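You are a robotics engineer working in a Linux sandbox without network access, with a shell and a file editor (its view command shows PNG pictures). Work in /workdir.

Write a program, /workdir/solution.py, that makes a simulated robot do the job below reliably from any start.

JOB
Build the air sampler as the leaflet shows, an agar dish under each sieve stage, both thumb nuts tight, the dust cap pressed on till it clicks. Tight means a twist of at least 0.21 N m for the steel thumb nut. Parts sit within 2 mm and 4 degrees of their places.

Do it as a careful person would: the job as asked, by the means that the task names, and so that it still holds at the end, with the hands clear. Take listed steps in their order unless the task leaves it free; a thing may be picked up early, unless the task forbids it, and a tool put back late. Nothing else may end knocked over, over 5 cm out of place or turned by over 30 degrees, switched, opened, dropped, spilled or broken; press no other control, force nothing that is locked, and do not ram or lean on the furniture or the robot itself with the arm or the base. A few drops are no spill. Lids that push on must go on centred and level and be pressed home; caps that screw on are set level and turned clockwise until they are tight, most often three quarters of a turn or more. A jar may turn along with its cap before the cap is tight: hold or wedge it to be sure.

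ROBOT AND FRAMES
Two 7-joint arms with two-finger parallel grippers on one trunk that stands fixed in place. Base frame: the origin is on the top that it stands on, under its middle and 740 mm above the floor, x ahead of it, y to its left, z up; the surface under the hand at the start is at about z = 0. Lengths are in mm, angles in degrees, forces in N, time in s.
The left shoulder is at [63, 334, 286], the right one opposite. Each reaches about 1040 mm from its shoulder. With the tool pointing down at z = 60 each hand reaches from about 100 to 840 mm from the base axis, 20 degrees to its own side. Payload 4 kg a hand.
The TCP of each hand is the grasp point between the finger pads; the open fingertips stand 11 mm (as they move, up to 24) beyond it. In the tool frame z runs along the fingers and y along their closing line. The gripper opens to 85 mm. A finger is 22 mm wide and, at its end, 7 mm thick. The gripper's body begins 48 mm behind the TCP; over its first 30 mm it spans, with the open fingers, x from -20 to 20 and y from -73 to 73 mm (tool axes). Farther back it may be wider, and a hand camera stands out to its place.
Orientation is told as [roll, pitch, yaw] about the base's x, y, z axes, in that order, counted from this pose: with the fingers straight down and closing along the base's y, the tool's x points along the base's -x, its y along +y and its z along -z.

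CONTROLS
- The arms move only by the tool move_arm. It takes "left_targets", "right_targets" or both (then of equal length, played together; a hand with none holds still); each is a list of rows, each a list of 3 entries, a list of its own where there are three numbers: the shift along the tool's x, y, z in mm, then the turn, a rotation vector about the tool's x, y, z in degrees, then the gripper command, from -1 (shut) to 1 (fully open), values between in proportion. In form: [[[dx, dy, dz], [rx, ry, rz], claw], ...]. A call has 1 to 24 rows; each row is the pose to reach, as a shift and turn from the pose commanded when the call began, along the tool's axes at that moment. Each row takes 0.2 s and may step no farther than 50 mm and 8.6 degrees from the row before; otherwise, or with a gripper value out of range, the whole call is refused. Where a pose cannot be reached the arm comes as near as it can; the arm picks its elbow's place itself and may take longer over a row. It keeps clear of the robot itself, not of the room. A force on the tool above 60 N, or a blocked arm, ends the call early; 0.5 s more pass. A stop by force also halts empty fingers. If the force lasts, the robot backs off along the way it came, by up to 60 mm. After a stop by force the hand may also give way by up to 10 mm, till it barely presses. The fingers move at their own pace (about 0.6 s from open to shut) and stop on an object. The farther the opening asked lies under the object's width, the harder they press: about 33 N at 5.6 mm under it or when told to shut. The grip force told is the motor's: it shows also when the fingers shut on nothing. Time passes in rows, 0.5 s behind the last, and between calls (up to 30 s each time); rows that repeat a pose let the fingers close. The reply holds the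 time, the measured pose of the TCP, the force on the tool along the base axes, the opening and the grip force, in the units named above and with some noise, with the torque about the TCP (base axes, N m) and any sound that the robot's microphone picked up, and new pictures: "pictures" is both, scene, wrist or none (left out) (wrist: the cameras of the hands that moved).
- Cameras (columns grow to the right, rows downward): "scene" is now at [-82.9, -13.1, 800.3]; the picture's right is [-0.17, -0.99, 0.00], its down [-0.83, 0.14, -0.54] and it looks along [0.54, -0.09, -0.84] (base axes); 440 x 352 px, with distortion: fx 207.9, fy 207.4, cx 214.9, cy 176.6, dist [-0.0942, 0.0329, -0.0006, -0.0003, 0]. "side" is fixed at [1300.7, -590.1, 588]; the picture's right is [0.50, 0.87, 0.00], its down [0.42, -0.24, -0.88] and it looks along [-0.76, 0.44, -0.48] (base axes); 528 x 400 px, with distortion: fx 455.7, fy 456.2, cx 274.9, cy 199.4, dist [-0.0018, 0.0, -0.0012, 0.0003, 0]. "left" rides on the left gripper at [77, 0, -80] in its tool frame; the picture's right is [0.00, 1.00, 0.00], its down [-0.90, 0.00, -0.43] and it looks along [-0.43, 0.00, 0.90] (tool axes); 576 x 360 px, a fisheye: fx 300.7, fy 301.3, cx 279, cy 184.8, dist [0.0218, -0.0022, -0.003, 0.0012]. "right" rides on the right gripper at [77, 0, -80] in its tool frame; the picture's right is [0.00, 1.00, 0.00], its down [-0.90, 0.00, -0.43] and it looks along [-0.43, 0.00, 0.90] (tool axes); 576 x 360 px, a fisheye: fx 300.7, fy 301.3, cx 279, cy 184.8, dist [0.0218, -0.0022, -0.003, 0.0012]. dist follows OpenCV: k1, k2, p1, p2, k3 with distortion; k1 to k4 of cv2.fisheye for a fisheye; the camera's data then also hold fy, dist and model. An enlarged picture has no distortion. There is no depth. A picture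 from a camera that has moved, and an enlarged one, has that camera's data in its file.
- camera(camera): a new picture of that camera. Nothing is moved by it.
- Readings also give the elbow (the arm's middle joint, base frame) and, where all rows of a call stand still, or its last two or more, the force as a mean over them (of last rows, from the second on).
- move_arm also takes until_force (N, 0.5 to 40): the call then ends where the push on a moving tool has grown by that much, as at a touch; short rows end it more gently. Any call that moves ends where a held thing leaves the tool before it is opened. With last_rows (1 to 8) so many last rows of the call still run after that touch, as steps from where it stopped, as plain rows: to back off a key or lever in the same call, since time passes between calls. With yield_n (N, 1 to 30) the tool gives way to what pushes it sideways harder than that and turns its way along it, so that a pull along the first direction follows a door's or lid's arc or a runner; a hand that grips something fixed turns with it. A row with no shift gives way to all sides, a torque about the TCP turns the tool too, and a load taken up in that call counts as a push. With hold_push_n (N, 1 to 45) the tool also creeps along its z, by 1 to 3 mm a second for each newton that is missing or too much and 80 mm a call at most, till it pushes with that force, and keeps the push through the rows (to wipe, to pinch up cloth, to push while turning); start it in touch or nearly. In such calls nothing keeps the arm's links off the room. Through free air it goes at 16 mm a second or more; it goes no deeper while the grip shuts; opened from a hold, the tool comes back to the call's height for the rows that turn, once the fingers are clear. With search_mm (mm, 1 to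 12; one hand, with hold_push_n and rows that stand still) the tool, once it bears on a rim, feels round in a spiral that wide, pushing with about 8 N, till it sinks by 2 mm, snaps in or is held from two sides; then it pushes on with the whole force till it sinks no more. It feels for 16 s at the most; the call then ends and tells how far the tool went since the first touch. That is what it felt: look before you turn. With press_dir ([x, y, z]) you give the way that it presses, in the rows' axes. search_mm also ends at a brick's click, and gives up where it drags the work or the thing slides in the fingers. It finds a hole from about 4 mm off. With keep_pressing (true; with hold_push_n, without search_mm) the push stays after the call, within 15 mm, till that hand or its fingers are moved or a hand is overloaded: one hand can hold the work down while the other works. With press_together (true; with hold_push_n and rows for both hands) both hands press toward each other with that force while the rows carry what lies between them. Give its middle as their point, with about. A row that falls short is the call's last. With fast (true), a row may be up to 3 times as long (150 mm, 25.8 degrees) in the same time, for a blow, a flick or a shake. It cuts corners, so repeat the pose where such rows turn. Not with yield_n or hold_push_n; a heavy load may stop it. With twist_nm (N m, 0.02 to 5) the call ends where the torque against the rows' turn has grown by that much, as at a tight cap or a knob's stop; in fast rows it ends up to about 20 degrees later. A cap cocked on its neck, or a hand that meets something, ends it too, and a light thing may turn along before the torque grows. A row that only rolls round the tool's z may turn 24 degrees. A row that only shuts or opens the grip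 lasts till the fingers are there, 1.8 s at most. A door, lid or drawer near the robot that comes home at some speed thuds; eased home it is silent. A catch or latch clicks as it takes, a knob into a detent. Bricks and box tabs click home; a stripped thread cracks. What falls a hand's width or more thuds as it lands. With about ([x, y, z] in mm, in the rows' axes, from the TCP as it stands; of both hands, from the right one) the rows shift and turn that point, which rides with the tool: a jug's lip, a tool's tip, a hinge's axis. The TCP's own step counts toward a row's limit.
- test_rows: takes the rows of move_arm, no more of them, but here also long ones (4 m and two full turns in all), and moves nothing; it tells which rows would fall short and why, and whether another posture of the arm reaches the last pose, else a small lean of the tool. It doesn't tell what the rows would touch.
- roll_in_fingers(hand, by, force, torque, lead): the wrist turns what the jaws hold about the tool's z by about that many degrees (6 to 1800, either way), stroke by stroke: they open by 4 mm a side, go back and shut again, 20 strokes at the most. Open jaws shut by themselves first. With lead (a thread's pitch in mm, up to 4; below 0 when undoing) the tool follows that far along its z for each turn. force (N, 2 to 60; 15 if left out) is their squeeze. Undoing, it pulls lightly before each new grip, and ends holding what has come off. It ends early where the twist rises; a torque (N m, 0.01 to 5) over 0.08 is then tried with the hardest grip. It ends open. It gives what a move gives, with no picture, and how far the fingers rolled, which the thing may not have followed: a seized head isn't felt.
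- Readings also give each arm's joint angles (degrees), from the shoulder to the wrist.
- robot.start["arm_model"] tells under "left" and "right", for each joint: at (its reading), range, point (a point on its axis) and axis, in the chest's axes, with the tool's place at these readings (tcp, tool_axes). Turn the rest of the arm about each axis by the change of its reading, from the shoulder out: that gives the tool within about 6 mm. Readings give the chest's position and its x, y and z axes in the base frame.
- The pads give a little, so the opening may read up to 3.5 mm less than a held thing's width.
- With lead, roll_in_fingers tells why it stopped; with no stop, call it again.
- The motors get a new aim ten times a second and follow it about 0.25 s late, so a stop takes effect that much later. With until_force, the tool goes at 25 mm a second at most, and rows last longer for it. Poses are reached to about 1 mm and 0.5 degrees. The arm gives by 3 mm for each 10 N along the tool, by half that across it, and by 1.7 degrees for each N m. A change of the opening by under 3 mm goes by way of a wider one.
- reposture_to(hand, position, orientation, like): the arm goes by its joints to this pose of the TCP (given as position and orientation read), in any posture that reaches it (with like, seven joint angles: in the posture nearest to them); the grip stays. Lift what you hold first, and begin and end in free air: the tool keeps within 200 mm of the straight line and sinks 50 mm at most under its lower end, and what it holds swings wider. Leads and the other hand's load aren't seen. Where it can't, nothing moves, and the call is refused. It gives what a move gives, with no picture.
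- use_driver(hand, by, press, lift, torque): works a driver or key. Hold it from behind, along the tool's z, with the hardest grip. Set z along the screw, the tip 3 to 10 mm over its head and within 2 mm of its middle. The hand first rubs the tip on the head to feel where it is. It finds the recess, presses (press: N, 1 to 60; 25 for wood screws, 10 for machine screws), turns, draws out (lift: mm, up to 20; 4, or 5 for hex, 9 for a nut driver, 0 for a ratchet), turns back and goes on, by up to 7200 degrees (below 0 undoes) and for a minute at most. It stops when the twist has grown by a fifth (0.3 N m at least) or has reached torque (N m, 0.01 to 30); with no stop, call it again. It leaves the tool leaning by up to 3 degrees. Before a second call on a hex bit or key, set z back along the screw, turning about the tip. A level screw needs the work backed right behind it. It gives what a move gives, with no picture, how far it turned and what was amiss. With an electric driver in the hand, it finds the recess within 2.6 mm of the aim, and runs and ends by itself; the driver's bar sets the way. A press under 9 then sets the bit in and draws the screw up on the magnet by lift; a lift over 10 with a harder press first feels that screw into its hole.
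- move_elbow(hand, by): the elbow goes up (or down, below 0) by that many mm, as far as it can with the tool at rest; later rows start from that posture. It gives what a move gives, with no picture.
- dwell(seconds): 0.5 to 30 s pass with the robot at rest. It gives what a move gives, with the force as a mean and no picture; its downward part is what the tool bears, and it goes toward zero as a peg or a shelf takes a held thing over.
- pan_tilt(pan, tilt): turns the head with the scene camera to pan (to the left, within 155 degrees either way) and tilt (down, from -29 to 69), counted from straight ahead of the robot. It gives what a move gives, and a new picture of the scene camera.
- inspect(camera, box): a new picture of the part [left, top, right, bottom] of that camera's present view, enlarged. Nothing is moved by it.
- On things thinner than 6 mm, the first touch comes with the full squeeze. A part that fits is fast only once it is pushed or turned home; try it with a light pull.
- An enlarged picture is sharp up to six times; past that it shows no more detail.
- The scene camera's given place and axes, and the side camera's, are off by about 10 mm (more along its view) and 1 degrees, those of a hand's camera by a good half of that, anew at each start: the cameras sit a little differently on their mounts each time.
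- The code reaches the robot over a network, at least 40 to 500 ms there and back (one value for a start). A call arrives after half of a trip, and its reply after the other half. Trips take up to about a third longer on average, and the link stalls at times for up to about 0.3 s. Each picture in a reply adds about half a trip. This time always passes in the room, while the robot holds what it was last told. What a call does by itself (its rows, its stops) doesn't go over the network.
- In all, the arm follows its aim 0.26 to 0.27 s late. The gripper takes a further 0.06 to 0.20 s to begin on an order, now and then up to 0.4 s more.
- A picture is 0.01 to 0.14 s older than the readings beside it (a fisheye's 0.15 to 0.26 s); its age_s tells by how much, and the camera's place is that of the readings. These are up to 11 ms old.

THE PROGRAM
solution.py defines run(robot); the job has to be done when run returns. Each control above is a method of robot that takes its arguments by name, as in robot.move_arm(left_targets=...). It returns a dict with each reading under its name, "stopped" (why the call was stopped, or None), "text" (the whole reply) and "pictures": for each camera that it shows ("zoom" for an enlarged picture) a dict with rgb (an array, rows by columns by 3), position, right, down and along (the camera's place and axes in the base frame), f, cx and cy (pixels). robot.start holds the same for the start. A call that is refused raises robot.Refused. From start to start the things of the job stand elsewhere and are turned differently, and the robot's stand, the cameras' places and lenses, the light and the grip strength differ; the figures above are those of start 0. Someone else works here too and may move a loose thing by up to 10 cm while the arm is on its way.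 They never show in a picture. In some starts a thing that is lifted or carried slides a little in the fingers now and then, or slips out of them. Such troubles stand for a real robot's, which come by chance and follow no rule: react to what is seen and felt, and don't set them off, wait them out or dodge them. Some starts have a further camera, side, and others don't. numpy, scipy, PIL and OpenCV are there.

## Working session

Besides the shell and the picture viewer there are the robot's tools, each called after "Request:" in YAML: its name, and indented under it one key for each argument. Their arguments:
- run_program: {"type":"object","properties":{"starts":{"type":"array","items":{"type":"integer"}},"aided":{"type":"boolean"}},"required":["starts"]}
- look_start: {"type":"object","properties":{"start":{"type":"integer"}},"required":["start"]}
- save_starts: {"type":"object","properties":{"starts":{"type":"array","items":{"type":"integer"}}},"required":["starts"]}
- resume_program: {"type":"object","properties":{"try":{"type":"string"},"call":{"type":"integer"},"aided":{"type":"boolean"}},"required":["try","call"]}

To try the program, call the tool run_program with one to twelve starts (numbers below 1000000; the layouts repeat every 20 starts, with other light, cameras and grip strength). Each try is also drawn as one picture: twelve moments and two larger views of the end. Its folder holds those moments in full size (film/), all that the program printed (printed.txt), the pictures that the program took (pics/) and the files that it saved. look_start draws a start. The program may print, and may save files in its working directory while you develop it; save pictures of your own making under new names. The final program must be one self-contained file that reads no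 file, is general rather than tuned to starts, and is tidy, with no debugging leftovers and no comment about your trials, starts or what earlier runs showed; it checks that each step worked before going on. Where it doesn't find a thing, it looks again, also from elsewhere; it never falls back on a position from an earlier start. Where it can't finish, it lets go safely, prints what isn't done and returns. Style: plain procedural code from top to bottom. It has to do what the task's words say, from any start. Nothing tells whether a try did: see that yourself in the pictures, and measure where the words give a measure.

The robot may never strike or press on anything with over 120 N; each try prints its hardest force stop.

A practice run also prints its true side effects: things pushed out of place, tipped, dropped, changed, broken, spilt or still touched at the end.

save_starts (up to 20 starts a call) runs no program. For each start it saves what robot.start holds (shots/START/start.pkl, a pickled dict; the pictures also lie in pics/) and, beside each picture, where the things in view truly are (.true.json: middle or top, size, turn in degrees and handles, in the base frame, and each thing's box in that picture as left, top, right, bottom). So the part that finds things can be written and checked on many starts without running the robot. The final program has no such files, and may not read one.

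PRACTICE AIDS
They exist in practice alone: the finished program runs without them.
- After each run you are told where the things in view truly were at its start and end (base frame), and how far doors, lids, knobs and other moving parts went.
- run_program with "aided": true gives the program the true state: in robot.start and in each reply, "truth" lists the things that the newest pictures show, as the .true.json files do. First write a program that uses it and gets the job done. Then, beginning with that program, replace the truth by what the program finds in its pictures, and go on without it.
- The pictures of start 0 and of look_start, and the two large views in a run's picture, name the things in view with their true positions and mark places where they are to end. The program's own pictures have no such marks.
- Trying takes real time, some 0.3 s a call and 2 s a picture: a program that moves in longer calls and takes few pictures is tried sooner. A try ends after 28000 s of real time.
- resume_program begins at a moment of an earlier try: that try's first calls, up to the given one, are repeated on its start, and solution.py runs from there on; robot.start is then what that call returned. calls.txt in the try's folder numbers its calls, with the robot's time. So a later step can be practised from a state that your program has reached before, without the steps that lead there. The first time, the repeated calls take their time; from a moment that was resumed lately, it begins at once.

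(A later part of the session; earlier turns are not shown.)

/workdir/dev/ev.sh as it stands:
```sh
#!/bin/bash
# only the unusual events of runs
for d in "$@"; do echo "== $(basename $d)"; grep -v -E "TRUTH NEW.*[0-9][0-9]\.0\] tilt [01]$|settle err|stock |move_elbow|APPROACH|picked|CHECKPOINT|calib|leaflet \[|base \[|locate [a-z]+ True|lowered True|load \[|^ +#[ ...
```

Request:
run_program:
  starts: [112,113,114,115,116,117,118,119,121,127,133,138]
  aided: true

```text
start 112: the program ran to its end; ended at 1685 s after 601 calls; force stops 0; side effects: none; picture: runs/032_start112/film.png
truly, at the start (base frame, mm): agar dish middle [443.0, -289.0, 7.0], turned -131.0 degrees; blue sieve stage middle [268.0, -250.0, 13.0], turned -36.0 degrees; agar dish middle [516.0, -295.0, 7.0], turned 101.0 degrees; green sieve stage middle [363.0, -261.0, 13.0], turned -83.0 degrees; agar dish middle [903.0, -284.0, 7.0], turned -87.0 degrees; yellow sieve stage middle [189.0, -336.0, 13.0], turned -98.0 degrees; agar dish middle [680.0, -126.0, 7.0], turned -77.0 degrees; orange sieve stage middle [162.0, -159.0, 13.0], turned 14.0 degrees; agar dish middle [775.0, -196.0, 7.0], turned -162.0 degrees; red sieve stage middle [417.0, -411.0, 13.0], turned -52.0 degrees; inlet cone middle [641.0, -320.0, 28.0], turned -152.0 degrees; black yoke middle [808.0, -31.0, 5.0], turned 21.0 degrees; steel thumb nut middle [555.0, -109.0, 8.0], turned 57.0 degrees; steel thumb nut middle [589.0, -47.0, 8.0], turned 2.0 degrees; white dust cap middle [999.0, -297.0, 8.0], turned -87.0 degrees; sampler leaflet middle [527.0, 195.0, 133.0], turned 18.0 degrees
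truly, at the end (base frame, mm): agar dish middle [549.0, -185.0, 79.0], turned -31.0 degrees; blue sieve stage middle [550.0, -185.0, 43.0], turned -159.0 degrees; agar dish middle [549.0, -185.0, 37.0], turned 100.0 degrees; green sieve stage middle [550.0, -186.0, 64.0], turned -52.0 degrees; agar dish middle [550.0, -186.0, 121.0], turned -46.0 degrees; yellow sieve stage middle [549.0, -186.0, 85.0], turned -29.0 degrees; agar dish middle [550.0, -185.0, 58.0], turned -57.0 degrees; orange sieve stage middle [549.0, -185.0, 106.0], turned 120.0 degrees; agar dish middle [550.0, -185.0, 100.0], turned -129.0 degrees; red sieve stage middle [550.0, -185.0, 127.0], turned -2.0 degrees; inlet cone middle [550.0, -186.0, 163.0], turned -112.0 degrees; black yoke middle [551.0, -186.0, 171.0], turned 180.0 degrees; steel thumb nut middle [615.0, -185.0, 183.0], turned 66.0 degrees; steel thumb nut middle [485.0, -185.0, 183.0], turned 71.0 degrees; white dust cap middle [550.0, -186.0, 187.0], turned 43.0 degrees; sampler leaflet middle [527.0, 195.0, 133.0], turned 18.0 degrees
err [-0.42 -0.07  0.3   0.21  0.  ]
   #593 t1667.6 move_arm {'until_force': 17.0} stop: stopped in row 21 (right hand): the force on the tool changed by as much as p [550.0, -185.5, 206.1] F [1.3, -0.1, 0.6] T [-0.04, -0.03, 0.01] w 23.1 {'heard': 'snap'}
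#593 t1668 pressed True True off [ 0.06 -0.19  0.2 ]
#596 t1671 locate cap True [ 550.72 -186.38  179.     40.1 ] sup 0.68 true- [-0.72  0.38  0.    0.  ]
#596 t1671 CHECKPOINT cap
#596 t1671 CHECKPOINT RECOVER
#601 t1684 END
cpu 203 rss 365

start 113: the program ran to its end; ended at 1008 s after 346 calls; force stops 0; side effects: none; picture: runs/032_start113/film.png
truly, at the start (base frame, mm): agar dish middle [133.0, -5.0, 7.0], turned -137.0 degrees; blue sieve stage middle [319.0, -345.0, 13.0], turned -151.0 degrees; agar dish middle [305.0, -180.0, 7.0], turned -125.0 degrees; green sieve stage middle [101.0, -209.0, 13.0], turned -143.0 degrees; agar dish middle [183.0, 260.0, 7.0], turned 158.0 degrees; yellow sieve stage middle [143.0, -567.0, 13.0], turned -42.0 degrees; agar dish middle [168.0, 343.0, 7.0], turned 118.0 degrees; orange sieve stage middle [164.0, -353.0, 13.0], turned 145.0 degrees; agar dish middle [173.0, 68.0, 7.0], turned 153.0 degrees; red sieve stage middle [243.0, -467.0, 13.0], turned 147.0 degrees; inlet cone middle [390.0, -148.0, 28.0], turned -104.0 degrees; black yoke middle [40.0, 162.0, 5.0], turned 69.0 degrees; steel thumb nut middle [339.0, -76.0, 8.0], turned -154.0 degrees; steel thumb nut middle [274.0, -73.0, 8.0], turned -43.0 degrees; white dust cap middle [320.0, 80.0, 8.0], turned -62.0 degrees
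truly, at the end (base frame, mm): agar dish middle [185.0, -151.0, 58.0], turned -47.0 degrees; blue sieve stage middle [185.0, -150.0, 43.0], turned -165.0 degrees; agar dish middle [185.0, -151.0, 37.0], turned -155.0 degrees; green sieve stage middle [185.0, -150.0, 64.0], turned 136.0 degrees; agar dish middle [185.0, -150.0, 100.0], turned -141.0 degrees; yellow sieve stage middle [185.0, -150.0, 85.0], turned -167.0 degrees; agar dish middle [168.0, 343.0, 7.0], turned 118.0 degrees; orange sieve stage middle [188.0, -282.0, 13.0], turned 91.0 degrees; agar dish middle [186.0, -150.0, 79.0], turned 161.0 degrees; red sieve stage middle [243.0, -467.0, 13.0], turned 147.0 degrees; inlet cone middle [390.0, -148.0, 28.0], turned -104.0 degrees; black yoke middle [40.0, 162.0, 5.0], turned 69.0 degrees; steel thumb nut middle [339.0, -76.0, 8.0], turned -154.0 degrees; steel thumb nut middle [274.0, -73.0, 8.0], turned -43.0 degrees; white dust cap middle [320.0, 80.0, 8.0], turned -62.0 degrees
until_force': 7.0} stop: stopped in row 9 (left hand): the force on the tool changed by as much as w p [187.5, -281.8, 43.8] F [-0.1, 0.9, 0.9] T [0.02, 0.03, -0.01] w 62.0 
the fingers met something on the way to the orange
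Not done (too many setbacks): fit the orange, fit the dish, fit the red, fit the cone, fit the yoke, fit the nut, fit the nut, tighten nut 1, tighten nut 2, tighten nut 1, fit the cap, press the cap till it clicks
#342 t995 CHECKPOINT RECOVER
#346 t1008 END
cpu 313 rss 417

start 114: the program ran to its end; ended at 1574 s after 627 calls; force stops 0; side effects: none; picture: runs/032_start114/film.png
truly, at the start (base frame, mm): agar dish middle [733.0, -283.0, 7.0], turned 95.0 degrees; blue sieve stage middle [359.0, -262.0, 13.0], turned -168.0 degrees; agar dish middle [893.0, -158.0, 7.0], turned -89.0 degrees; green sieve stage middle [286.0, -351.0, 13.0], turned 21.0 degrees; agar dish middle [824.0, -82.0, 7.0], turned -1.0 degrees; yellow sieve stage middle [169.0, -260.0, 13.0], turned -90.0 degrees; agar dish middle [579.0, -281.0, 7.0], turned 128.0 degrees; orange sieve stage middle [480.0, -353.0, 13.0], turned 111.0 degrees; agar dish middle [542.0, -104.0, 7.0], turned 36.0 degrees; red sieve stage middle [208.0, -119.0, 13.0], turned -164.0 degrees; inlet cone middle [756.0, -169.0, 28.0], turned 29.0 degrees; black yoke middle [764.0, 36.0, 5.0], turned -69.0 degrees; steel thumb nut middle [899.0, -273.0, 8.0], turned 134.0 degrees; steel thumb nut middle [632.0, -351.0, 8.0], turned 149.0 degrees; white dust cap middle [656.0, -263.0, 8.0], turned 70.0 degrees; sampler leaflet middle [420.0, 85.0, 133.0], turned -6.0 degrees
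truly, at the end (base frame, mm): agar dish middle [551.0, -186.0, 121.0], turned 141.0 degrees; blue sieve stage middle [550.0, -186.0, 43.0], turned -138.0 degrees; agar dish middle [551.0, -185.0, 100.0], turned -63.0 degrees; green sieve stage middle [550.0, -185.0, 64.0], turned -163.0 degrees; agar dish middle [551.0, -186.0, 79.0], turned 15.0 degrees; yellow sieve stage middle [550.0, -185.0, 85.0], turned -114.0 degrees; agar dish middle [550.0, -185.0, 58.0], turned -111.0 degrees; orange sieve stage middle [550.0, -185.0, 106.0], turned 151.0 degrees; agar dish middle [550.0, -185.0, 37.0], turned -15.0 degrees; red sieve stage middle [550.0, -186.0, 127.0], turned 176.0 degrees; inlet cone middle [550.0, -186.0, 163.0], turned 59.0 degrees; black yoke middle [551.0, -186.0, 171.0], turned 0.0 degrees; steel thumb nut middle [485.0, -185.0, 183.0], turned -128.0 degrees; steel thumb nut middle [615.0, -185.0, 183.0], turned -117.0 degrees; white dust cap middle [550.0, -186.0, 187.0], turned 150.0 degrees; sampler leaflet middle [420.0, 85.0, 133.0], turned -6.0 degrees
9 ] up [-0.1 -0. ] sup 0.51 true- [-0.22  0.3  -0.3   0.  ]
#615 t1551 settle err [ 0.19 -0.32 -0.6  -0.09 -0.2 ]
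   #616 t1556.1 move_arm {'until_force': 17.0} stop:  p [551.9, -185.1, 206.0] F [-2.7, -1.8, 15.2] T [-0.09, 0.19, 0.0] w 23.0 {'heard': 'snap'}
#619 t1559 pressed True True off [0.58 0.08 0.1 ]
#622 t1562 locate cap True [ 550.18 -187.03  179.     39.9 ] sup 0.69 true- [-0.18  1.03  0.    0.  ]
#622 t1562 CHECKPOINT cap
#622 t1562 CHECKPOINT RECOVER
#627 t1574 END
cpu 207 rss 362

start 115: the program ran to its end; ended at 1433 s after 562 calls; force stops 0; side effects: none; picture: runs/032_start115/film.png
truly, at the start (base frame, mm): agar dish middle [290.0, -350.0, 7.0], turned -149.0 degrees; blue sieve stage middle [151.0, -170.0, 13.0], turned -164.0 degrees; agar dish middle [324.0, -187.0, 7.0], turned 41.0 degrees; green sieve stage middle [396.0, 4.0, 13.0], turned 62.0 degrees; agar dish middle [587.0, -361.0, 7.0], turned -125.0 degrees; yellow sieve stage middle [33.0, -165.0, 13.0], turned -19.0 degrees; agar dish middle [365.0, -89.0, 7.0], turned 156.0 degrees; orange sieve stage middle [123.0, -64.0, 13.0], turned 123.0 degrees; agar dish middle [630.0, -211.0, 7.0], turned 39.0 degrees; red sieve stage middle [194.0, -346.0, 13.0], turned -54.0 degrees; inlet cone middle [532.0, -64.0, 28.0], turned 123.0 degrees; black yoke middle [667.0, -106.0, 5.0], turned 154.0 degrees; steel thumb nut middle [764.0, -363.0, 8.0], turned 22.0 degrees; steel thumb nut middle [867.0, -336.0, 8.0], turned -119.0 degrees; white dust cap middle [404.0, -322.0, 8.0], turned -18.0 degrees; sampler leaflet middle [473.0, 202.0, 133.0], turned 14.0 degrees
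truly, at the end (base frame, mm): agar dish middle [450.0, -184.0, 121.0], turned 132.0 degrees; blue sieve stage middle [450.0, -185.0, 43.0], turned -179.0 degrees; agar dish middle [450.0, -185.0, 37.0], turned -69.0 degrees; green sieve stage middle [450.0, -185.0, 64.0], turned 42.0 degrees; agar dish middle [450.0, -184.0, 100.0], turned -84.0 degrees; yellow sieve stage middle [450.0, -185.0, 85.0], turned -42.0 degrees; agar dish middle [451.0, -185.0, 58.0], turned 117.0 degrees; orange sieve stage middle [450.0, -185.0, 106.0], turned 64.0 degrees; agar dish middle [451.0, -185.0, 79.0], turned 69.0 degrees; red sieve stage middle [450.0, -185.0, 127.0], turned -3.0 degrees; inlet cone middle [450.0, -185.0, 163.0], turned 133.0 degrees; black yoke middle [450.0, -185.0, 171.0], turned 180.0 degrees; steel thumb nut middle [515.0, -185.0, 183.0], turned 112.0 degrees; steel thumb nut middle [385.0, -185.0, 183.0], turned -13.0 degrees; white dust cap middle [450.0, -185.0, 187.0], turned 21.0 degrees; sampler leaflet middle [473.0, 202.0, 133.0], turned 14.0 degrees
tle err [-0.03  0.03 -0.    0.22 -0.1 ]
   #554 t1417.9 move_arm {'until_force': 17.0} stop: stopped in row 21 (right hand): the force on the tool changed by as much as p [451.2, -184.8, 206.6] F [-1.0, -1.0, 0.7] T [0.04, 0.01, -0.02] w 24.0 {'heard': 'snap'}
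#554 t1418 pressed True True off [1.88 0.03 0.6 ]
#557 t1421 locate cap True [ 450.16 -184.6   179.     39.6 ] sup 0.7 true- [-0.16 -0.4   0.    0.  ]
#557 t1421 CHECKPOINT cap
#557 t1421 CHECKPOINT RECOVER
#562 t1433 END
cpu 175 rss 364

start 116: the program ran to its end; ended at 1451 s after 594 calls; force stops 0; side effects: none; picture: runs/032_start116/film.png
truly, at the start (base frame, mm): agar dish middle [870.0, -135.0, 7.0], turned 35.0 degrees; blue sieve stage middle [263.0, -378.0, 13.0], turned 82.0 degrees; agar dish middle [863.0, -266.0, 7.0], turned -23.0 degrees; green sieve stage middle [180.0, -207.0, 13.0], turned 27.0 degrees; agar dish middle [551.0, -294.0, 7.0], turned -47.0 degrees; yellow sieve stage middle [263.0, -296.0, 13.0], turned -77.0 degrees; agar dish middle [631.0, -336.0, 7.0], turned 12.0 degrees; orange sieve stage middle [622.0, -93.0, 13.0], turned -171.0 degrees; agar dish middle [544.0, -358.0, 7.0], turned 85.0 degrees; red sieve stage middle [245.0, -8.0, 13.0], turned -76.0 degrees; inlet cone middle [419.0, -195.0, 28.0], turned 179.0 degrees; black yoke middle [1013.0, -294.0, 5.0], turned 12.0 degrees; steel thumb nut middle [728.0, -207.0, 8.0], turned 20.0 degrees; steel thumb nut middle [780.0, -273.0, 8.0], turned -23.0 degrees; white dust cap middle [794.0, -77.0, 8.0], turned 98.0 degrees; sampler leaflet middle [558.0, 164.0, 133.0], turned 13.0 degrees
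truly, at the end (base frame, mm): agar dish middle [551.0, -185.0, 100.0], turned 62.0 degrees; blue sieve stage middle [550.0, -186.0, 43.0], turned 7.0 degrees; agar dish middle [551.0, -185.0, 79.0], turned 15.0 degrees; green sieve stage middle [550.0, -185.0, 64.0], turned 8.0 degrees; agar dish middle [550.0, -185.0, 37.0], turned 63.0 degrees; yellow sieve stage middle [550.0, -185.0, 85.0], turned 70.0 degrees; agar dish middle [550.0, -186.0, 58.0], turned 52.0 degrees; orange sieve stage middle [551.0, -186.0, 106.0], turned 149.0 degrees; agar dish middle [551.0, -185.0, 121.0], turned 125.0 degrees; red sieve stage middle [550.0, -185.0, 127.0], turned -96.0 degrees; inlet cone middle [551.0, -186.0, 163.0], turned 175.0 degrees; black yoke middle [551.0, -186.0, 171.0], turned 0.0 degrees; steel thumb nut middle [615.0, -185.0, 183.0], turned 101.0 degrees; steel thumb nut middle [485.0, -185.0, 183.0], turned 78.0 degrees; white dust cap middle [551.0, -186.0, 187.0], turned 112.0 degrees; sampler leaflet middle [558.0, 164.0, 133.0], turned 13.0 degrees
ttle err [ 0.06 -0.41 -0.   -0.06  0.1 ]
   #586 t1436.7 move_arm {'until_force': 17.0} stop: stopped in row 21 (right hand): the force on the tool changed by as much as p [550.7, -185.8, 206.8] F [0.1, 0.2, 1.5] T [0.02, -0.03, 0.03] w 22.8 {'heard': 'snap'}
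#586 t1437 pressed True True off [1.37 0.36 0.3 ]
#589 t1440 locate cap True [ 550.28 -185.07  179.     39.7 ] sup 0.68 true- [ 0.72 -0.93  0.    0.  ]
#589 t1440 CHECKPOINT cap
#589 t1440 CHECKPOINT RECOVER
#594 t1451 END
cpu 205 rss 363

start 117: the program ran to its end; ended at 1457 s after 566 calls; force stops 0; side effects: none; picture: runs/032_start117/film.png
truly, at the start (base frame, mm): agar dish middle [963.0, -322.0, 7.0], turned -38.0 degrees; blue sieve stage middle [204.0, -294.0, 13.0], turned 142.0 degrees; agar dish middle [846.0, -128.0, 7.0], turned 89.0 degrees; green sieve stage middle [433.0, -77.0, 13.0], turned 55.0 degrees; agar dish middle [786.0, -246.0, 7.0], turned 131.0 degrees; yellow sieve stage middle [463.0, -296.0, 13.0], turned -29.0 degrees; agar dish middle [758.0, -316.0, 7.0], turned 55.0 degrees; orange sieve stage middle [402.0, -171.0, 13.0], turned 40.0 degrees; agar dish middle [651.0, -313.0, 7.0], turned -132.0 degrees; red sieve stage middle [268.0, -176.0, 13.0], turned -171.0 degrees; inlet cone middle [561.0, -338.0, 28.0], turned -7.0 degrees; black yoke middle [698.0, -35.0, 5.0], turned -92.0 degrees; steel thumb nut middle [661.0, -153.0, 8.0], turned -105.0 degrees; steel thumb nut middle [756.0, -125.0, 8.0], turned -179.0 degrees; white dust cap middle [639.0, -380.0, 8.0], turned -44.0 degrees; sampler leaflet middle [422.0, 109.0, 133.0], turned 8.0 degrees
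truly, at the end (base frame, mm): agar dish middle [550.0, -186.0, 100.0], turned 128.0 degrees; blue sieve stage middle [550.0, -185.0, 43.0], turned 173.0 degrees; agar dish middle [550.0, -185.0, 121.0], turned 106.0 degrees; green sieve stage middle [550.0, -186.0, 64.0], turned 35.0 degrees; agar dish middle [550.0, -186.0, 58.0], turned -115.0 degrees; yellow sieve stage middle [550.0, -186.0, 85.0], turned 71.0 degrees; agar dish middle [550.0, -185.0, 79.0], turned 96.0 degrees; orange sieve stage middle [550.0, -186.0, 106.0], turned -90.0 degrees; agar dish middle [550.0, -185.0, 37.0], turned -132.0 degrees; red sieve stage middle [549.0, -186.0, 127.0], turned -171.0 degrees; inlet cone middle [550.0, -186.0, 163.0], turned 33.0 degrees; black yoke middle [549.0, -185.0, 171.0], turned 180.0 degrees; steel thumb nut middle [485.0, -185.0, 183.0], turned 5.0 degrees; steel thumb nut middle [615.0, -185.0, 183.0], turned 145.0 degrees; white dust cap middle [550.0, -186.0, 187.0], turned 5.0 degrees; sampler leaflet middle [422.0, 109.0, 133.0], turned 8.0 degrees
1 ] up [-0.   0.2] sup 0.48 true- [ 0.17 -0.77 -0.5   0.  ]
#555 t1436 settle err [ 0.23  0.18  0.4  -0.    0.  ]
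   #556 t1440.7 move_arm {'until_force': 17.0} stop:  p [550.1, -185.7, 206.3] F [-3.5, -0.6, 15.8] T [-0.1, 0.21, 0.01] w 22.9 {'heard': 'snap'}
#558 t1443 pressed True True off [1.23 0.68 0.2 ]
#561 t1446 locate cap True [ 549.6  -185.84  179.     40.  ] sup 0.63 true- [ 0.4  -0.16  0.    0.  ]
#561 t1446 CHECKPOINT cap
#561 t1446 CHECKPOINT RECOVER
#566 t1457 END
cpu 218 rss 363

start 118: the program ran to its end; ended at 1652 s after 619 calls; force stops 0; side effects: none; picture: runs/032_start118/film.png
truly, at the start (base frame, mm): agar dish middle [392.0, -40.0, 7.0], turned 143.0 degrees; blue sieve stage middle [362.0, -338.0, 13.0], turned -25.0 degrees; agar dish middle [357.0, 360.0, 7.0], turned -73.0 degrees; green sieve stage middle [78.0, -151.0, 13.0], turned 51.0 degrees; agar dish middle [308.0, 211.0, 7.0], turned 169.0 degrees; yellow sieve stage middle [233.0, -279.0, 13.0], turned -112.0 degrees; agar dish middle [323.0, 72.0, 7.0], turned -31.0 degrees; orange sieve stage middle [242.0, 87.0, 13.0], turned 158.0 degrees; agar dish middle [170.0, 390.0, 7.0], turned 112.0 degrees; red sieve stage middle [353.0, -234.0, 13.0], turned 20.0 degrees; inlet cone middle [271.0, -93.0, 28.0], turned 58.0 degrees; black yoke middle [126.0, 135.0, 5.0], turned 114.0 degrees; steel thumb nut middle [119.0, -4.0, 8.0], turned 1.0 degrees; steel thumb nut middle [5.0, 192.0, 8.0], turned 50.0 degrees; white dust cap middle [364.0, 160.0, 8.0], turned -115.0 degrees
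truly, at the end (base frame, mm): agar dish middle [184.0, -51.0, 58.0], turned 143.0 degrees; blue sieve stage middle [185.0, -50.0, 43.0], turned -9.0 degrees; agar dish middle [185.0, -50.0, 121.0], turned -132.0 degrees; green sieve stage middle [184.0, -50.0, 64.0], turned 150.0 degrees; agar dish middle [184.0, -51.0, 79.0], turned 138.0 degrees; yellow sieve stage middle [185.0, -51.0, 85.0], turned -7.0 degrees; agar dish middle [185.0, -50.0, 37.0], turned -51.0 degrees; orange sieve stage middle [185.0, -50.0, 106.0], turned 58.0 degrees; agar dish middle [185.0, -51.0, 100.0], turned -177.0 degrees; red sieve stage middle [184.0, -50.0, 127.0], turned 31.0 degrees; inlet cone middle [184.0, -50.0, 163.0], turned 79.0 degrees; black yoke middle [184.0, -50.0, 171.0], turned 90.0 degrees; steel thumb nut middle [185.0, 15.0, 183.0], turned -134.0 degrees; steel thumb nut middle [185.0, -115.0, 183.0], turned 21.0 degrees; white dust cap middle [184.0, -50.0, 187.0], turned -135.0 degrees
ettle err [-0.04  0.82  0.3  -0.11 -0.1 ]
   #614 t1641.8 move_arm {'until_force': 17.0} stop: stopped in row 21 (left hand): the force on the tool changed by as much as  p [183.2, -50.2, 205.4] F [0.4, 0.6, 1.2] T [0.04, -0.03, -0.02] w 23.9 {'heard': 'snap'}
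#614 t1642 pressed True True off [ 0.09 -0.39  0.1 ]
#617 t1645 locate cap True [183.2  -49.88 179.   -50.1 ] sup 0.68 true- [ 0.8  -0.12  0.    0.  ]
#617 t1645 CHECKPOINT cap
#617 t1645 CHECKPOINT RECOVER
#619 t1652 END
cpu 291 rss 487

start 119: the program ran to its end; ended at 1723 s after 679 calls; force stops 0; side effects: none; picture: runs/032_start119/film.png
truly, at the start (base frame, mm): agar dish middle [734.0, -51.0, 7.0], turned -42.0 degrees; blue sieve stage middle [183.0, -209.0, 13.0], turned 81.0 degrees; agar dish middle [739.0, -358.0, 7.0], turned 148.0 degrees; green sieve stage middle [95.0, -233.0, 13.0], turned 111.0 degrees; agar dish middle [548.0, -300.0, 7.0], turned 129.0 degrees; yellow sieve stage middle [247.0, 22.0, 13.0], turned 18.0 degrees; agar dish middle [758.0, -279.0, 7.0], turned 159.0 degrees; orange sieve stage middle [216.0, -379.0, 13.0], turned 80.0 degrees; agar dish middle [416.0, -357.0, 7.0], turned 107.0 degrees; red sieve stage middle [285.0, -139.0, 13.0], turned -149.0 degrees; inlet cone middle [532.0, -53.0, 28.0], turned -38.0 degrees; black yoke middle [646.0, -180.0, 5.0], turned 25.0 degrees; steel thumb nut middle [656.0, -283.0, 8.0], turned 68.0 degrees; steel thumb nut middle [812.0, -64.0, 8.0], turned -129.0 degrees; white dust cap middle [859.0, -268.0, 8.0], turned 59.0 degrees; sampler leaflet middle [524.0, 185.0, 133.0], turned -8.0 degrees
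truly, at the end (base frame, mm): agar dish middle [450.0, -185.0, 79.0], turned 120.0 degrees; blue sieve stage middle [450.0, -185.0, 43.0], turned -13.0 degrees; agar dish middle [450.0, -185.0, 121.0], turned -174.0 degrees; green sieve stage middle [450.0, -185.0, 64.0], turned 97.0 degrees; agar dish middle [450.0, -185.0, 37.0], turned 169.0 degrees; yellow sieve stage middle [450.0, -185.0, 85.0], turned -2.0 degrees; agar dish middle [450.0, -185.0, 100.0], turned 180.0 degrees; orange sieve stage middle [450.0, -185.0, 106.0], turned 138.0 degrees; agar dish middle [450.0, -184.0, 58.0], turned 147.0 degrees; red sieve stage middle [451.0, -185.0, 127.0], turned -149.0 degrees; inlet cone middle [451.0, -185.0, 163.0], turned -29.0 degrees; black yoke middle [451.0, -185.0, 171.0], turned 0.0 degrees; steel thumb nut middle [515.0, -185.0, 183.0], turned 160.0 degrees; steel thumb nut middle [385.0, -185.0, 183.0], turned -41.0 degrees; white dust cap middle [451.0, -185.0, 187.0], turned 24.0 degrees; sampler leaflet middle [524.0, 185.0, 133.0], turned -8.0 degrees
e err [ 0.41 -0.09 -0.2  -0.13 -0.1 ]
   #671 t1707.6 move_arm {'until_force': 17.0} stop: stopped in row 21 (right hand): the force on the tool changed by as much as p [451.1, -185.1, 205.9] F [-0.8, -0.6, 1.2] T [-0.02, -0.02, -0.02] w 23.9 {'heard': 'snap'}
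#671 t1708 pressed True True off [1.11 0.41 0.1 ]
#674 t1711 locate cap True [ 450.73 -184.31  179.     40.1 ] sup 0.7 true- [ 0.27 -0.69  0.    0.  ]
#674 t1711 CHECKPOINT cap
#674 t1711 CHECKPOINT RECOVER
#679 t1722 END
cpu 265 rss 426

start 121: the program ran to its end; ended at 1791 s after 685 calls; force stops 0; side effects: none; picture: runs/032_start121/film.png
truly, at the start (base frame, mm): agar dish middle [363.0, 75.0, 7.0], turned -43.0 degrees; blue sieve stage middle [320.0, -4.0, 13.0], turned -147.0 degrees; agar dish middle [267.0, 181.0, 7.0], turned 97.0 degrees; green sieve stage middle [56.0, 211.0, 13.0], turned 31.0 degrees; agar dish middle [225.0, 380.0, 7.0], turned 91.0 degrees; yellow sieve stage middle [237.0, -330.0, 13.0], turned -53.0 degrees; agar dish middle [208.0, 479.0, 7.0], turned 54.0 degrees; orange sieve stage middle [343.0, -232.0, 13.0], turned -94.0 degrees; agar dish middle [365.0, 401.0, 7.0], turned 85.0 degrees; red sieve stage middle [157.0, -238.0, 13.0], turned -29.0 degrees; inlet cone middle [299.0, 373.0, 28.0], turned -180.0 degrees; black yoke middle [127.0, -89.0, 5.0], turned 152.0 degrees; steel thumb nut middle [106.0, 96.0, 8.0], turned 73.0 degrees; steel thumb nut middle [284.0, 79.0, 8.0], turned -21.0 degrees; white dust cap middle [139.0, 206.0, 8.0], turned -135.0 degrees
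truly, at the end (base frame, mm): agar dish middle [185.0, 51.0, 58.0], turned -47.0 degrees; blue sieve stage middle [185.0, 50.0, 43.0], turned -147.0 degrees; agar dish middle [185.0, 50.0, 37.0], turned 77.0 degrees; green sieve stage middle [185.0, 50.0, 64.0], turned 56.0 degrees; agar dish middle [185.0, 50.0, 79.0], turned 1.0 degrees; yellow sieve stage middle [185.0, 50.0, 85.0], turned -23.0 degrees; agar dish middle [184.0, 51.0, 121.0], turned -47.0 degrees; orange sieve stage middle [185.0, 51.0, 106.0], turned -64.0 degrees; agar dish middle [185.0, 51.0, 100.0], turned 32.0 degrees; red sieve stage middle [185.0, 51.0, 127.0], turned -80.0 degrees; inlet cone middle [185.0, 51.0, 163.0], turned 159.0 degrees; black yoke middle [186.0, 50.0, 171.0], turned -90.0 degrees; steel thumb nut middle [185.0, 115.0, 183.0], turned 45.0 degrees; steel thumb nut middle [185.0, -15.0, 183.0], turned 103.0 degrees; white dust cap middle [185.0, 51.0, 187.0], turned -49.0 degrees
ttle err [ 0.17 -0.18  0.53  0.16  0.  ]
   #680 t1780.9 move_arm {'until_force': 17.0} stop: stopped in row 21 (right hand): the force on the tool changed by as much as p [184.7, 50.5, 206.6] F [-0.8, 0.0, 0.3] T [-0.01, -0.02, -0.01] w 23.8 {'heard': 'snap'}
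#680 t1781 pressed True True off [ 0.21 -0.41 -0.77]
#683 t1784 locate cap True [185.07  51.91 179.    50.3 ] sup 0.72 true- [-0.07 -0.91  0.    0.  ]
#683 t1784 CHECKPOINT cap
#683 t1784 CHECKPOINT RECOVER
#685 t1791 END
cpu 274 rss 411

start 127: the program ran to its end; ended at 1820 s after 553 calls; force stops 0; side effects: none; picture: runs/032_start127/film.png
truly, at the start (base frame, mm): agar dish middle [383.0, -64.0, 7.0], turned 138.0 degrees; blue sieve stage middle [247.0, -342.0, 13.0], turned -104.0 degrees; agar dish middle [316.0, -39.0, 7.0], turned -110.0 degrees; green sieve stage middle [355.0, -294.0, 13.0], turned -34.0 degrees; agar dish middle [267.0, 249.0, 7.0], turned 67.0 degrees; yellow sieve stage middle [258.0, -114.0, 13.0], turned 105.0 degrees; agar dish middle [260.0, 142.0, 7.0], turned 151.0 degrees; orange sieve stage middle [84.0, -136.0, 13.0], turned -3.0 degrees; agar dish middle [144.0, 518.0, 7.0], turned -166.0 degrees; red sieve stage middle [158.0, -232.0, 13.0], turned -5.0 degrees; inlet cone middle [365.0, 414.0, 28.0], turned -163.0 degrees; black yoke middle [59.0, 151.0, 5.0], turned -142.0 degrees; steel thumb nut middle [280.0, 438.0, 8.0], turned 153.0 degrees; steel thumb nut middle [172.0, 266.0, 8.0], turned 128.0 degrees; white dust cap middle [367.0, 149.0, 8.0], turned -128.0 degrees
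truly, at the end (base frame, mm): agar dish middle [186.0, 50.0, 100.0], turned 149.0 degrees; blue sieve stage middle [185.0, 50.0, 43.0], turned -31.0 degrees; agar dish middle [185.0, 50.0, 58.0], turned -80.0 degrees; green sieve stage middle [186.0, 50.0, 64.0], turned 11.0 degrees; agar dish middle [186.0, 49.0, 79.0], turned 41.0 degrees; yellow sieve stage middle [186.0, 50.0, 85.0], turned 105.0 degrees; agar dish middle [186.0, 50.0, 37.0], turned -179.0 degrees; orange sieve stage middle [186.0, 50.0, 106.0], turned 10.0 degrees; agar dish middle [185.0, 50.0, 121.0], turned -42.0 degrees; red sieve stage middle [185.0, 49.0, 127.0], turned -57.0 degrees; inlet cone middle [365.0, 414.0, 28.0], turned -163.0 degrees; black yoke middle [59.0, 151.0, 5.0], turned -142.0 degrees; steel thumb nut middle [280.0, 438.0, 8.0], turned 153.0 degrees; steel thumb nut middle [172.0, 266.0, 8.0], turned 128.0 degrees; white dust cap middle [367.0, 149.0, 8.0], turned -128.0 degrees
.] 290 15 missing ['cone']
#546 t1786 stock left [760. 170.] 290 15 missing ['cone']
#548 t1794 stock left [760. 480.] 290 15 missing ['cone']
#550 t1802 stock left [1060.  170.] 290 15 missing ['cone']
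#552 t1810 stock left [1060.  480.] 290 15 missing ['cone']
Not done (no cone is to be seen): fit the cone, fit the yoke, fit the nut, fit the nut, tighten nut 1, tighten nut 2, tighten nut 1, fit the cap, press the cap till it clicks
#552 t1810 CHECKPOINT RECOVER
#553 t1820 END
cpu 624 rss 459

start 133: the program ran to its end; ended at 2061 s after 693 calls; force stops 0; side effects: none; picture: runs/032_start133/film.png
truly, at the start (base frame, mm): agar dish middle [133.0, -5.0, 7.0], turned -137.0 degrees; blue sieve stage middle [319.0, -345.0, 13.0], turned -151.0 degrees; agar dish middle [305.0, -180.0, 7.0], turned -125.0 degrees; green sieve stage middle [101.0, -209.0, 13.0], turned -143.0 degrees; agar dish middle [183.0, 260.0, 7.0], turned 158.0 degrees; yellow sieve stage middle [143.0, -567.0, 13.0], turned -42.0 degrees; agar dish middle [168.0, 343.0, 7.0], turned 118.0 degrees; orange sieve stage middle [164.0, -353.0, 13.0], turned 145.0 degrees; agar dish middle [173.0, 68.0, 7.0], turned 153.0 degrees; red sieve stage middle [243.0, -467.0, 13.0], turned 147.0 degrees; inlet cone middle [390.0, -148.0, 28.0], turned -104.0 degrees; black yoke middle [40.0, 162.0, 5.0], turned 69.0 degrees; steel thumb nut middle [339.0, -76.0, 8.0], turned -154.0 degrees; steel thumb nut middle [274.0, -73.0, 8.0], turned -43.0 degrees; white dust cap middle [320.0, 80.0, 8.0], turned -62.0 degrees
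truly, at the end (base frame, mm): agar dish middle [185.0, -151.0, 58.0], turned -47.0 degrees; blue sieve stage middle [185.0, -150.0, 43.0], turned -164.0 degrees; agar dish middle [184.0, -150.0, 37.0], turned -155.0 degrees; green sieve stage middle [185.0, -150.0, 64.0], turned 138.0 degrees; agar dish middle [185.0, -150.0, 100.0], turned -140.0 degrees; yellow sieve stage middle [184.0, -150.0, 85.0], turned 167.0 degrees; agar dish middle [185.0, -150.0, 121.0], turned -169.0 degrees; orange sieve stage middle [184.0, -150.0, 106.0], turned 85.0 degrees; agar dish middle [185.0, -151.0, 79.0], turned 173.0 degrees; red sieve stage middle [184.0, -150.0, 127.0], turned 22.0 degrees; inlet cone middle [185.0, -150.0, 163.0], turned -95.0 degrees; black yoke middle [184.0, -150.0, 171.0], turned -90.0 degrees; steel thumb nut middle [185.0, -215.0, 183.0], turned -92.0 degrees; steel thumb nut middle [185.0, -85.0, 183.0], turned -45.0 degrees; white dust cap middle [185.0, -150.0, 187.0], turned -73.0 degrees
 err [ 0.09  0.11  0.1   0.06 -0.1 ]
   #688 t2048.8 move_arm {'until_force': 17.0} stop: stopped in row 21 (left hand): the force on the tool changed by as much as  p [184.9, -151.1, 205.9] F [-0.1, 0.4, 1.7] T [-0.01, -0.02, 0.0] w 24.0 {'heard': 'snap'}
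#688 t2049 pressed True True off [ 0.15 -0.8   0.4 ]
#691 t2052 locate cap True [ 185.26 -150.56  179.    -50.2 ] sup 0.67 true- [-0.26  0.56  0.    0.  ]
#691 t2052 CHECKPOINT cap
#691 t2052 CHECKPOINT RECOVER
#693 t2061 END
cpu 311 rss 415

start 138: the program ran to its end; ended at 2049 s after 707 calls; force stops 0; side effects: none; picture: runs/032_start138/film.png
truly, at the start (base frame, mm): agar dish middle [392.0, -40.0, 7.0], turned 143.0 degrees; blue sieve stage middle [362.0, -338.0, 13.0], turned -25.0 degrees; agar dish middle [358.0, 360.0, 7.0], turned -73.0 degrees; green sieve stage middle [78.0, -151.0, 13.0], turned 51.0 degrees; agar dish middle [308.0, 211.0, 7.0], turned 169.0 degrees; yellow sieve stage middle [233.0, -279.0, 13.0], turned -112.0 degrees; agar dish middle [323.0, 72.0, 7.0], turned -31.0 degrees; orange sieve stage middle [242.0, 87.0, 13.0], turned 158.0 degrees; agar dish middle [170.0, 390.0, 7.0], turned 112.0 degrees; red sieve stage middle [353.0, -234.0, 13.0], turned 20.0 degrees; inlet cone middle [271.0, -93.0, 28.0], turned 58.0 degrees; black yoke middle [126.0, 135.0, 5.0], turned 114.0 degrees; steel thumb nut middle [119.0, -4.0, 8.0], turned 1.0 degrees; steel thumb nut middle [5.0, 192.0, 8.0], turned 50.0 degrees; white dust cap middle [365.0, 160.0, 8.0], turned -115.0 degrees
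truly, at the end (base frame, mm): agar dish middle [185.0, -50.0, 58.0], turned 143.0 degrees; blue sieve stage middle [185.0, -50.0, 43.0], turned -8.0 degrees; agar dish middle [186.0, -50.0, 121.0], turned -132.0 degrees; green sieve stage middle [185.0, -50.0, 64.0], turned 151.0 degrees; agar dish middle [185.0, -50.0, 79.0], turned 149.0 degrees; yellow sieve stage middle [185.0, -49.0, 85.0], turned -92.0 degrees; agar dish middle [185.0, -50.0, 37.0], turned -51.0 degrees; orange sieve stage middle [185.0, -50.0, 106.0], turned 58.0 degrees; agar dish middle [185.0, -50.0, 100.0], turned -176.0 degrees; red sieve stage middle [185.0, -50.0, 127.0], turned 30.0 degrees; inlet cone middle [185.0, -50.0, 163.0], turned 58.0 degrees; black yoke middle [186.0, -50.0, 171.0], turned 90.0 degrees; steel thumb nut middle [185.0, 15.0, 183.0], turned -135.0 degrees; steel thumb nut middle [185.0, -115.0, 183.0], turned 19.0 degrees; white dust cap middle [185.0, -50.0, 187.0], turned -134.0 degrees
035 settle err [-0.44 -0.63  0.5   0.15 -0.3 ]
   #702 t2039.4 move_arm {'until_force': 17.0} stop: stopped in row 20 (left hand): the force on the tool changed by as much as  p [187.0, -52.5, 206.5] F [0.1, 0.4, 1.1] T [-0.01, -0.04, -0.01] w 24.0 {'heard': 'snap'}
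#702 t2039 pressed True True off [0.2 0.1 0.2]
#705 t2042 locate cap True [185.51 -51.34 179.   -49.9 ] sup 0.64 true- [-0.51  1.34  0.    0.  ]
#705 t2042 CHECKPOINT cap
#705 t2042 CHECKPOINT RECOVER
#707 t2049 END
cpu 452 rss 426
```

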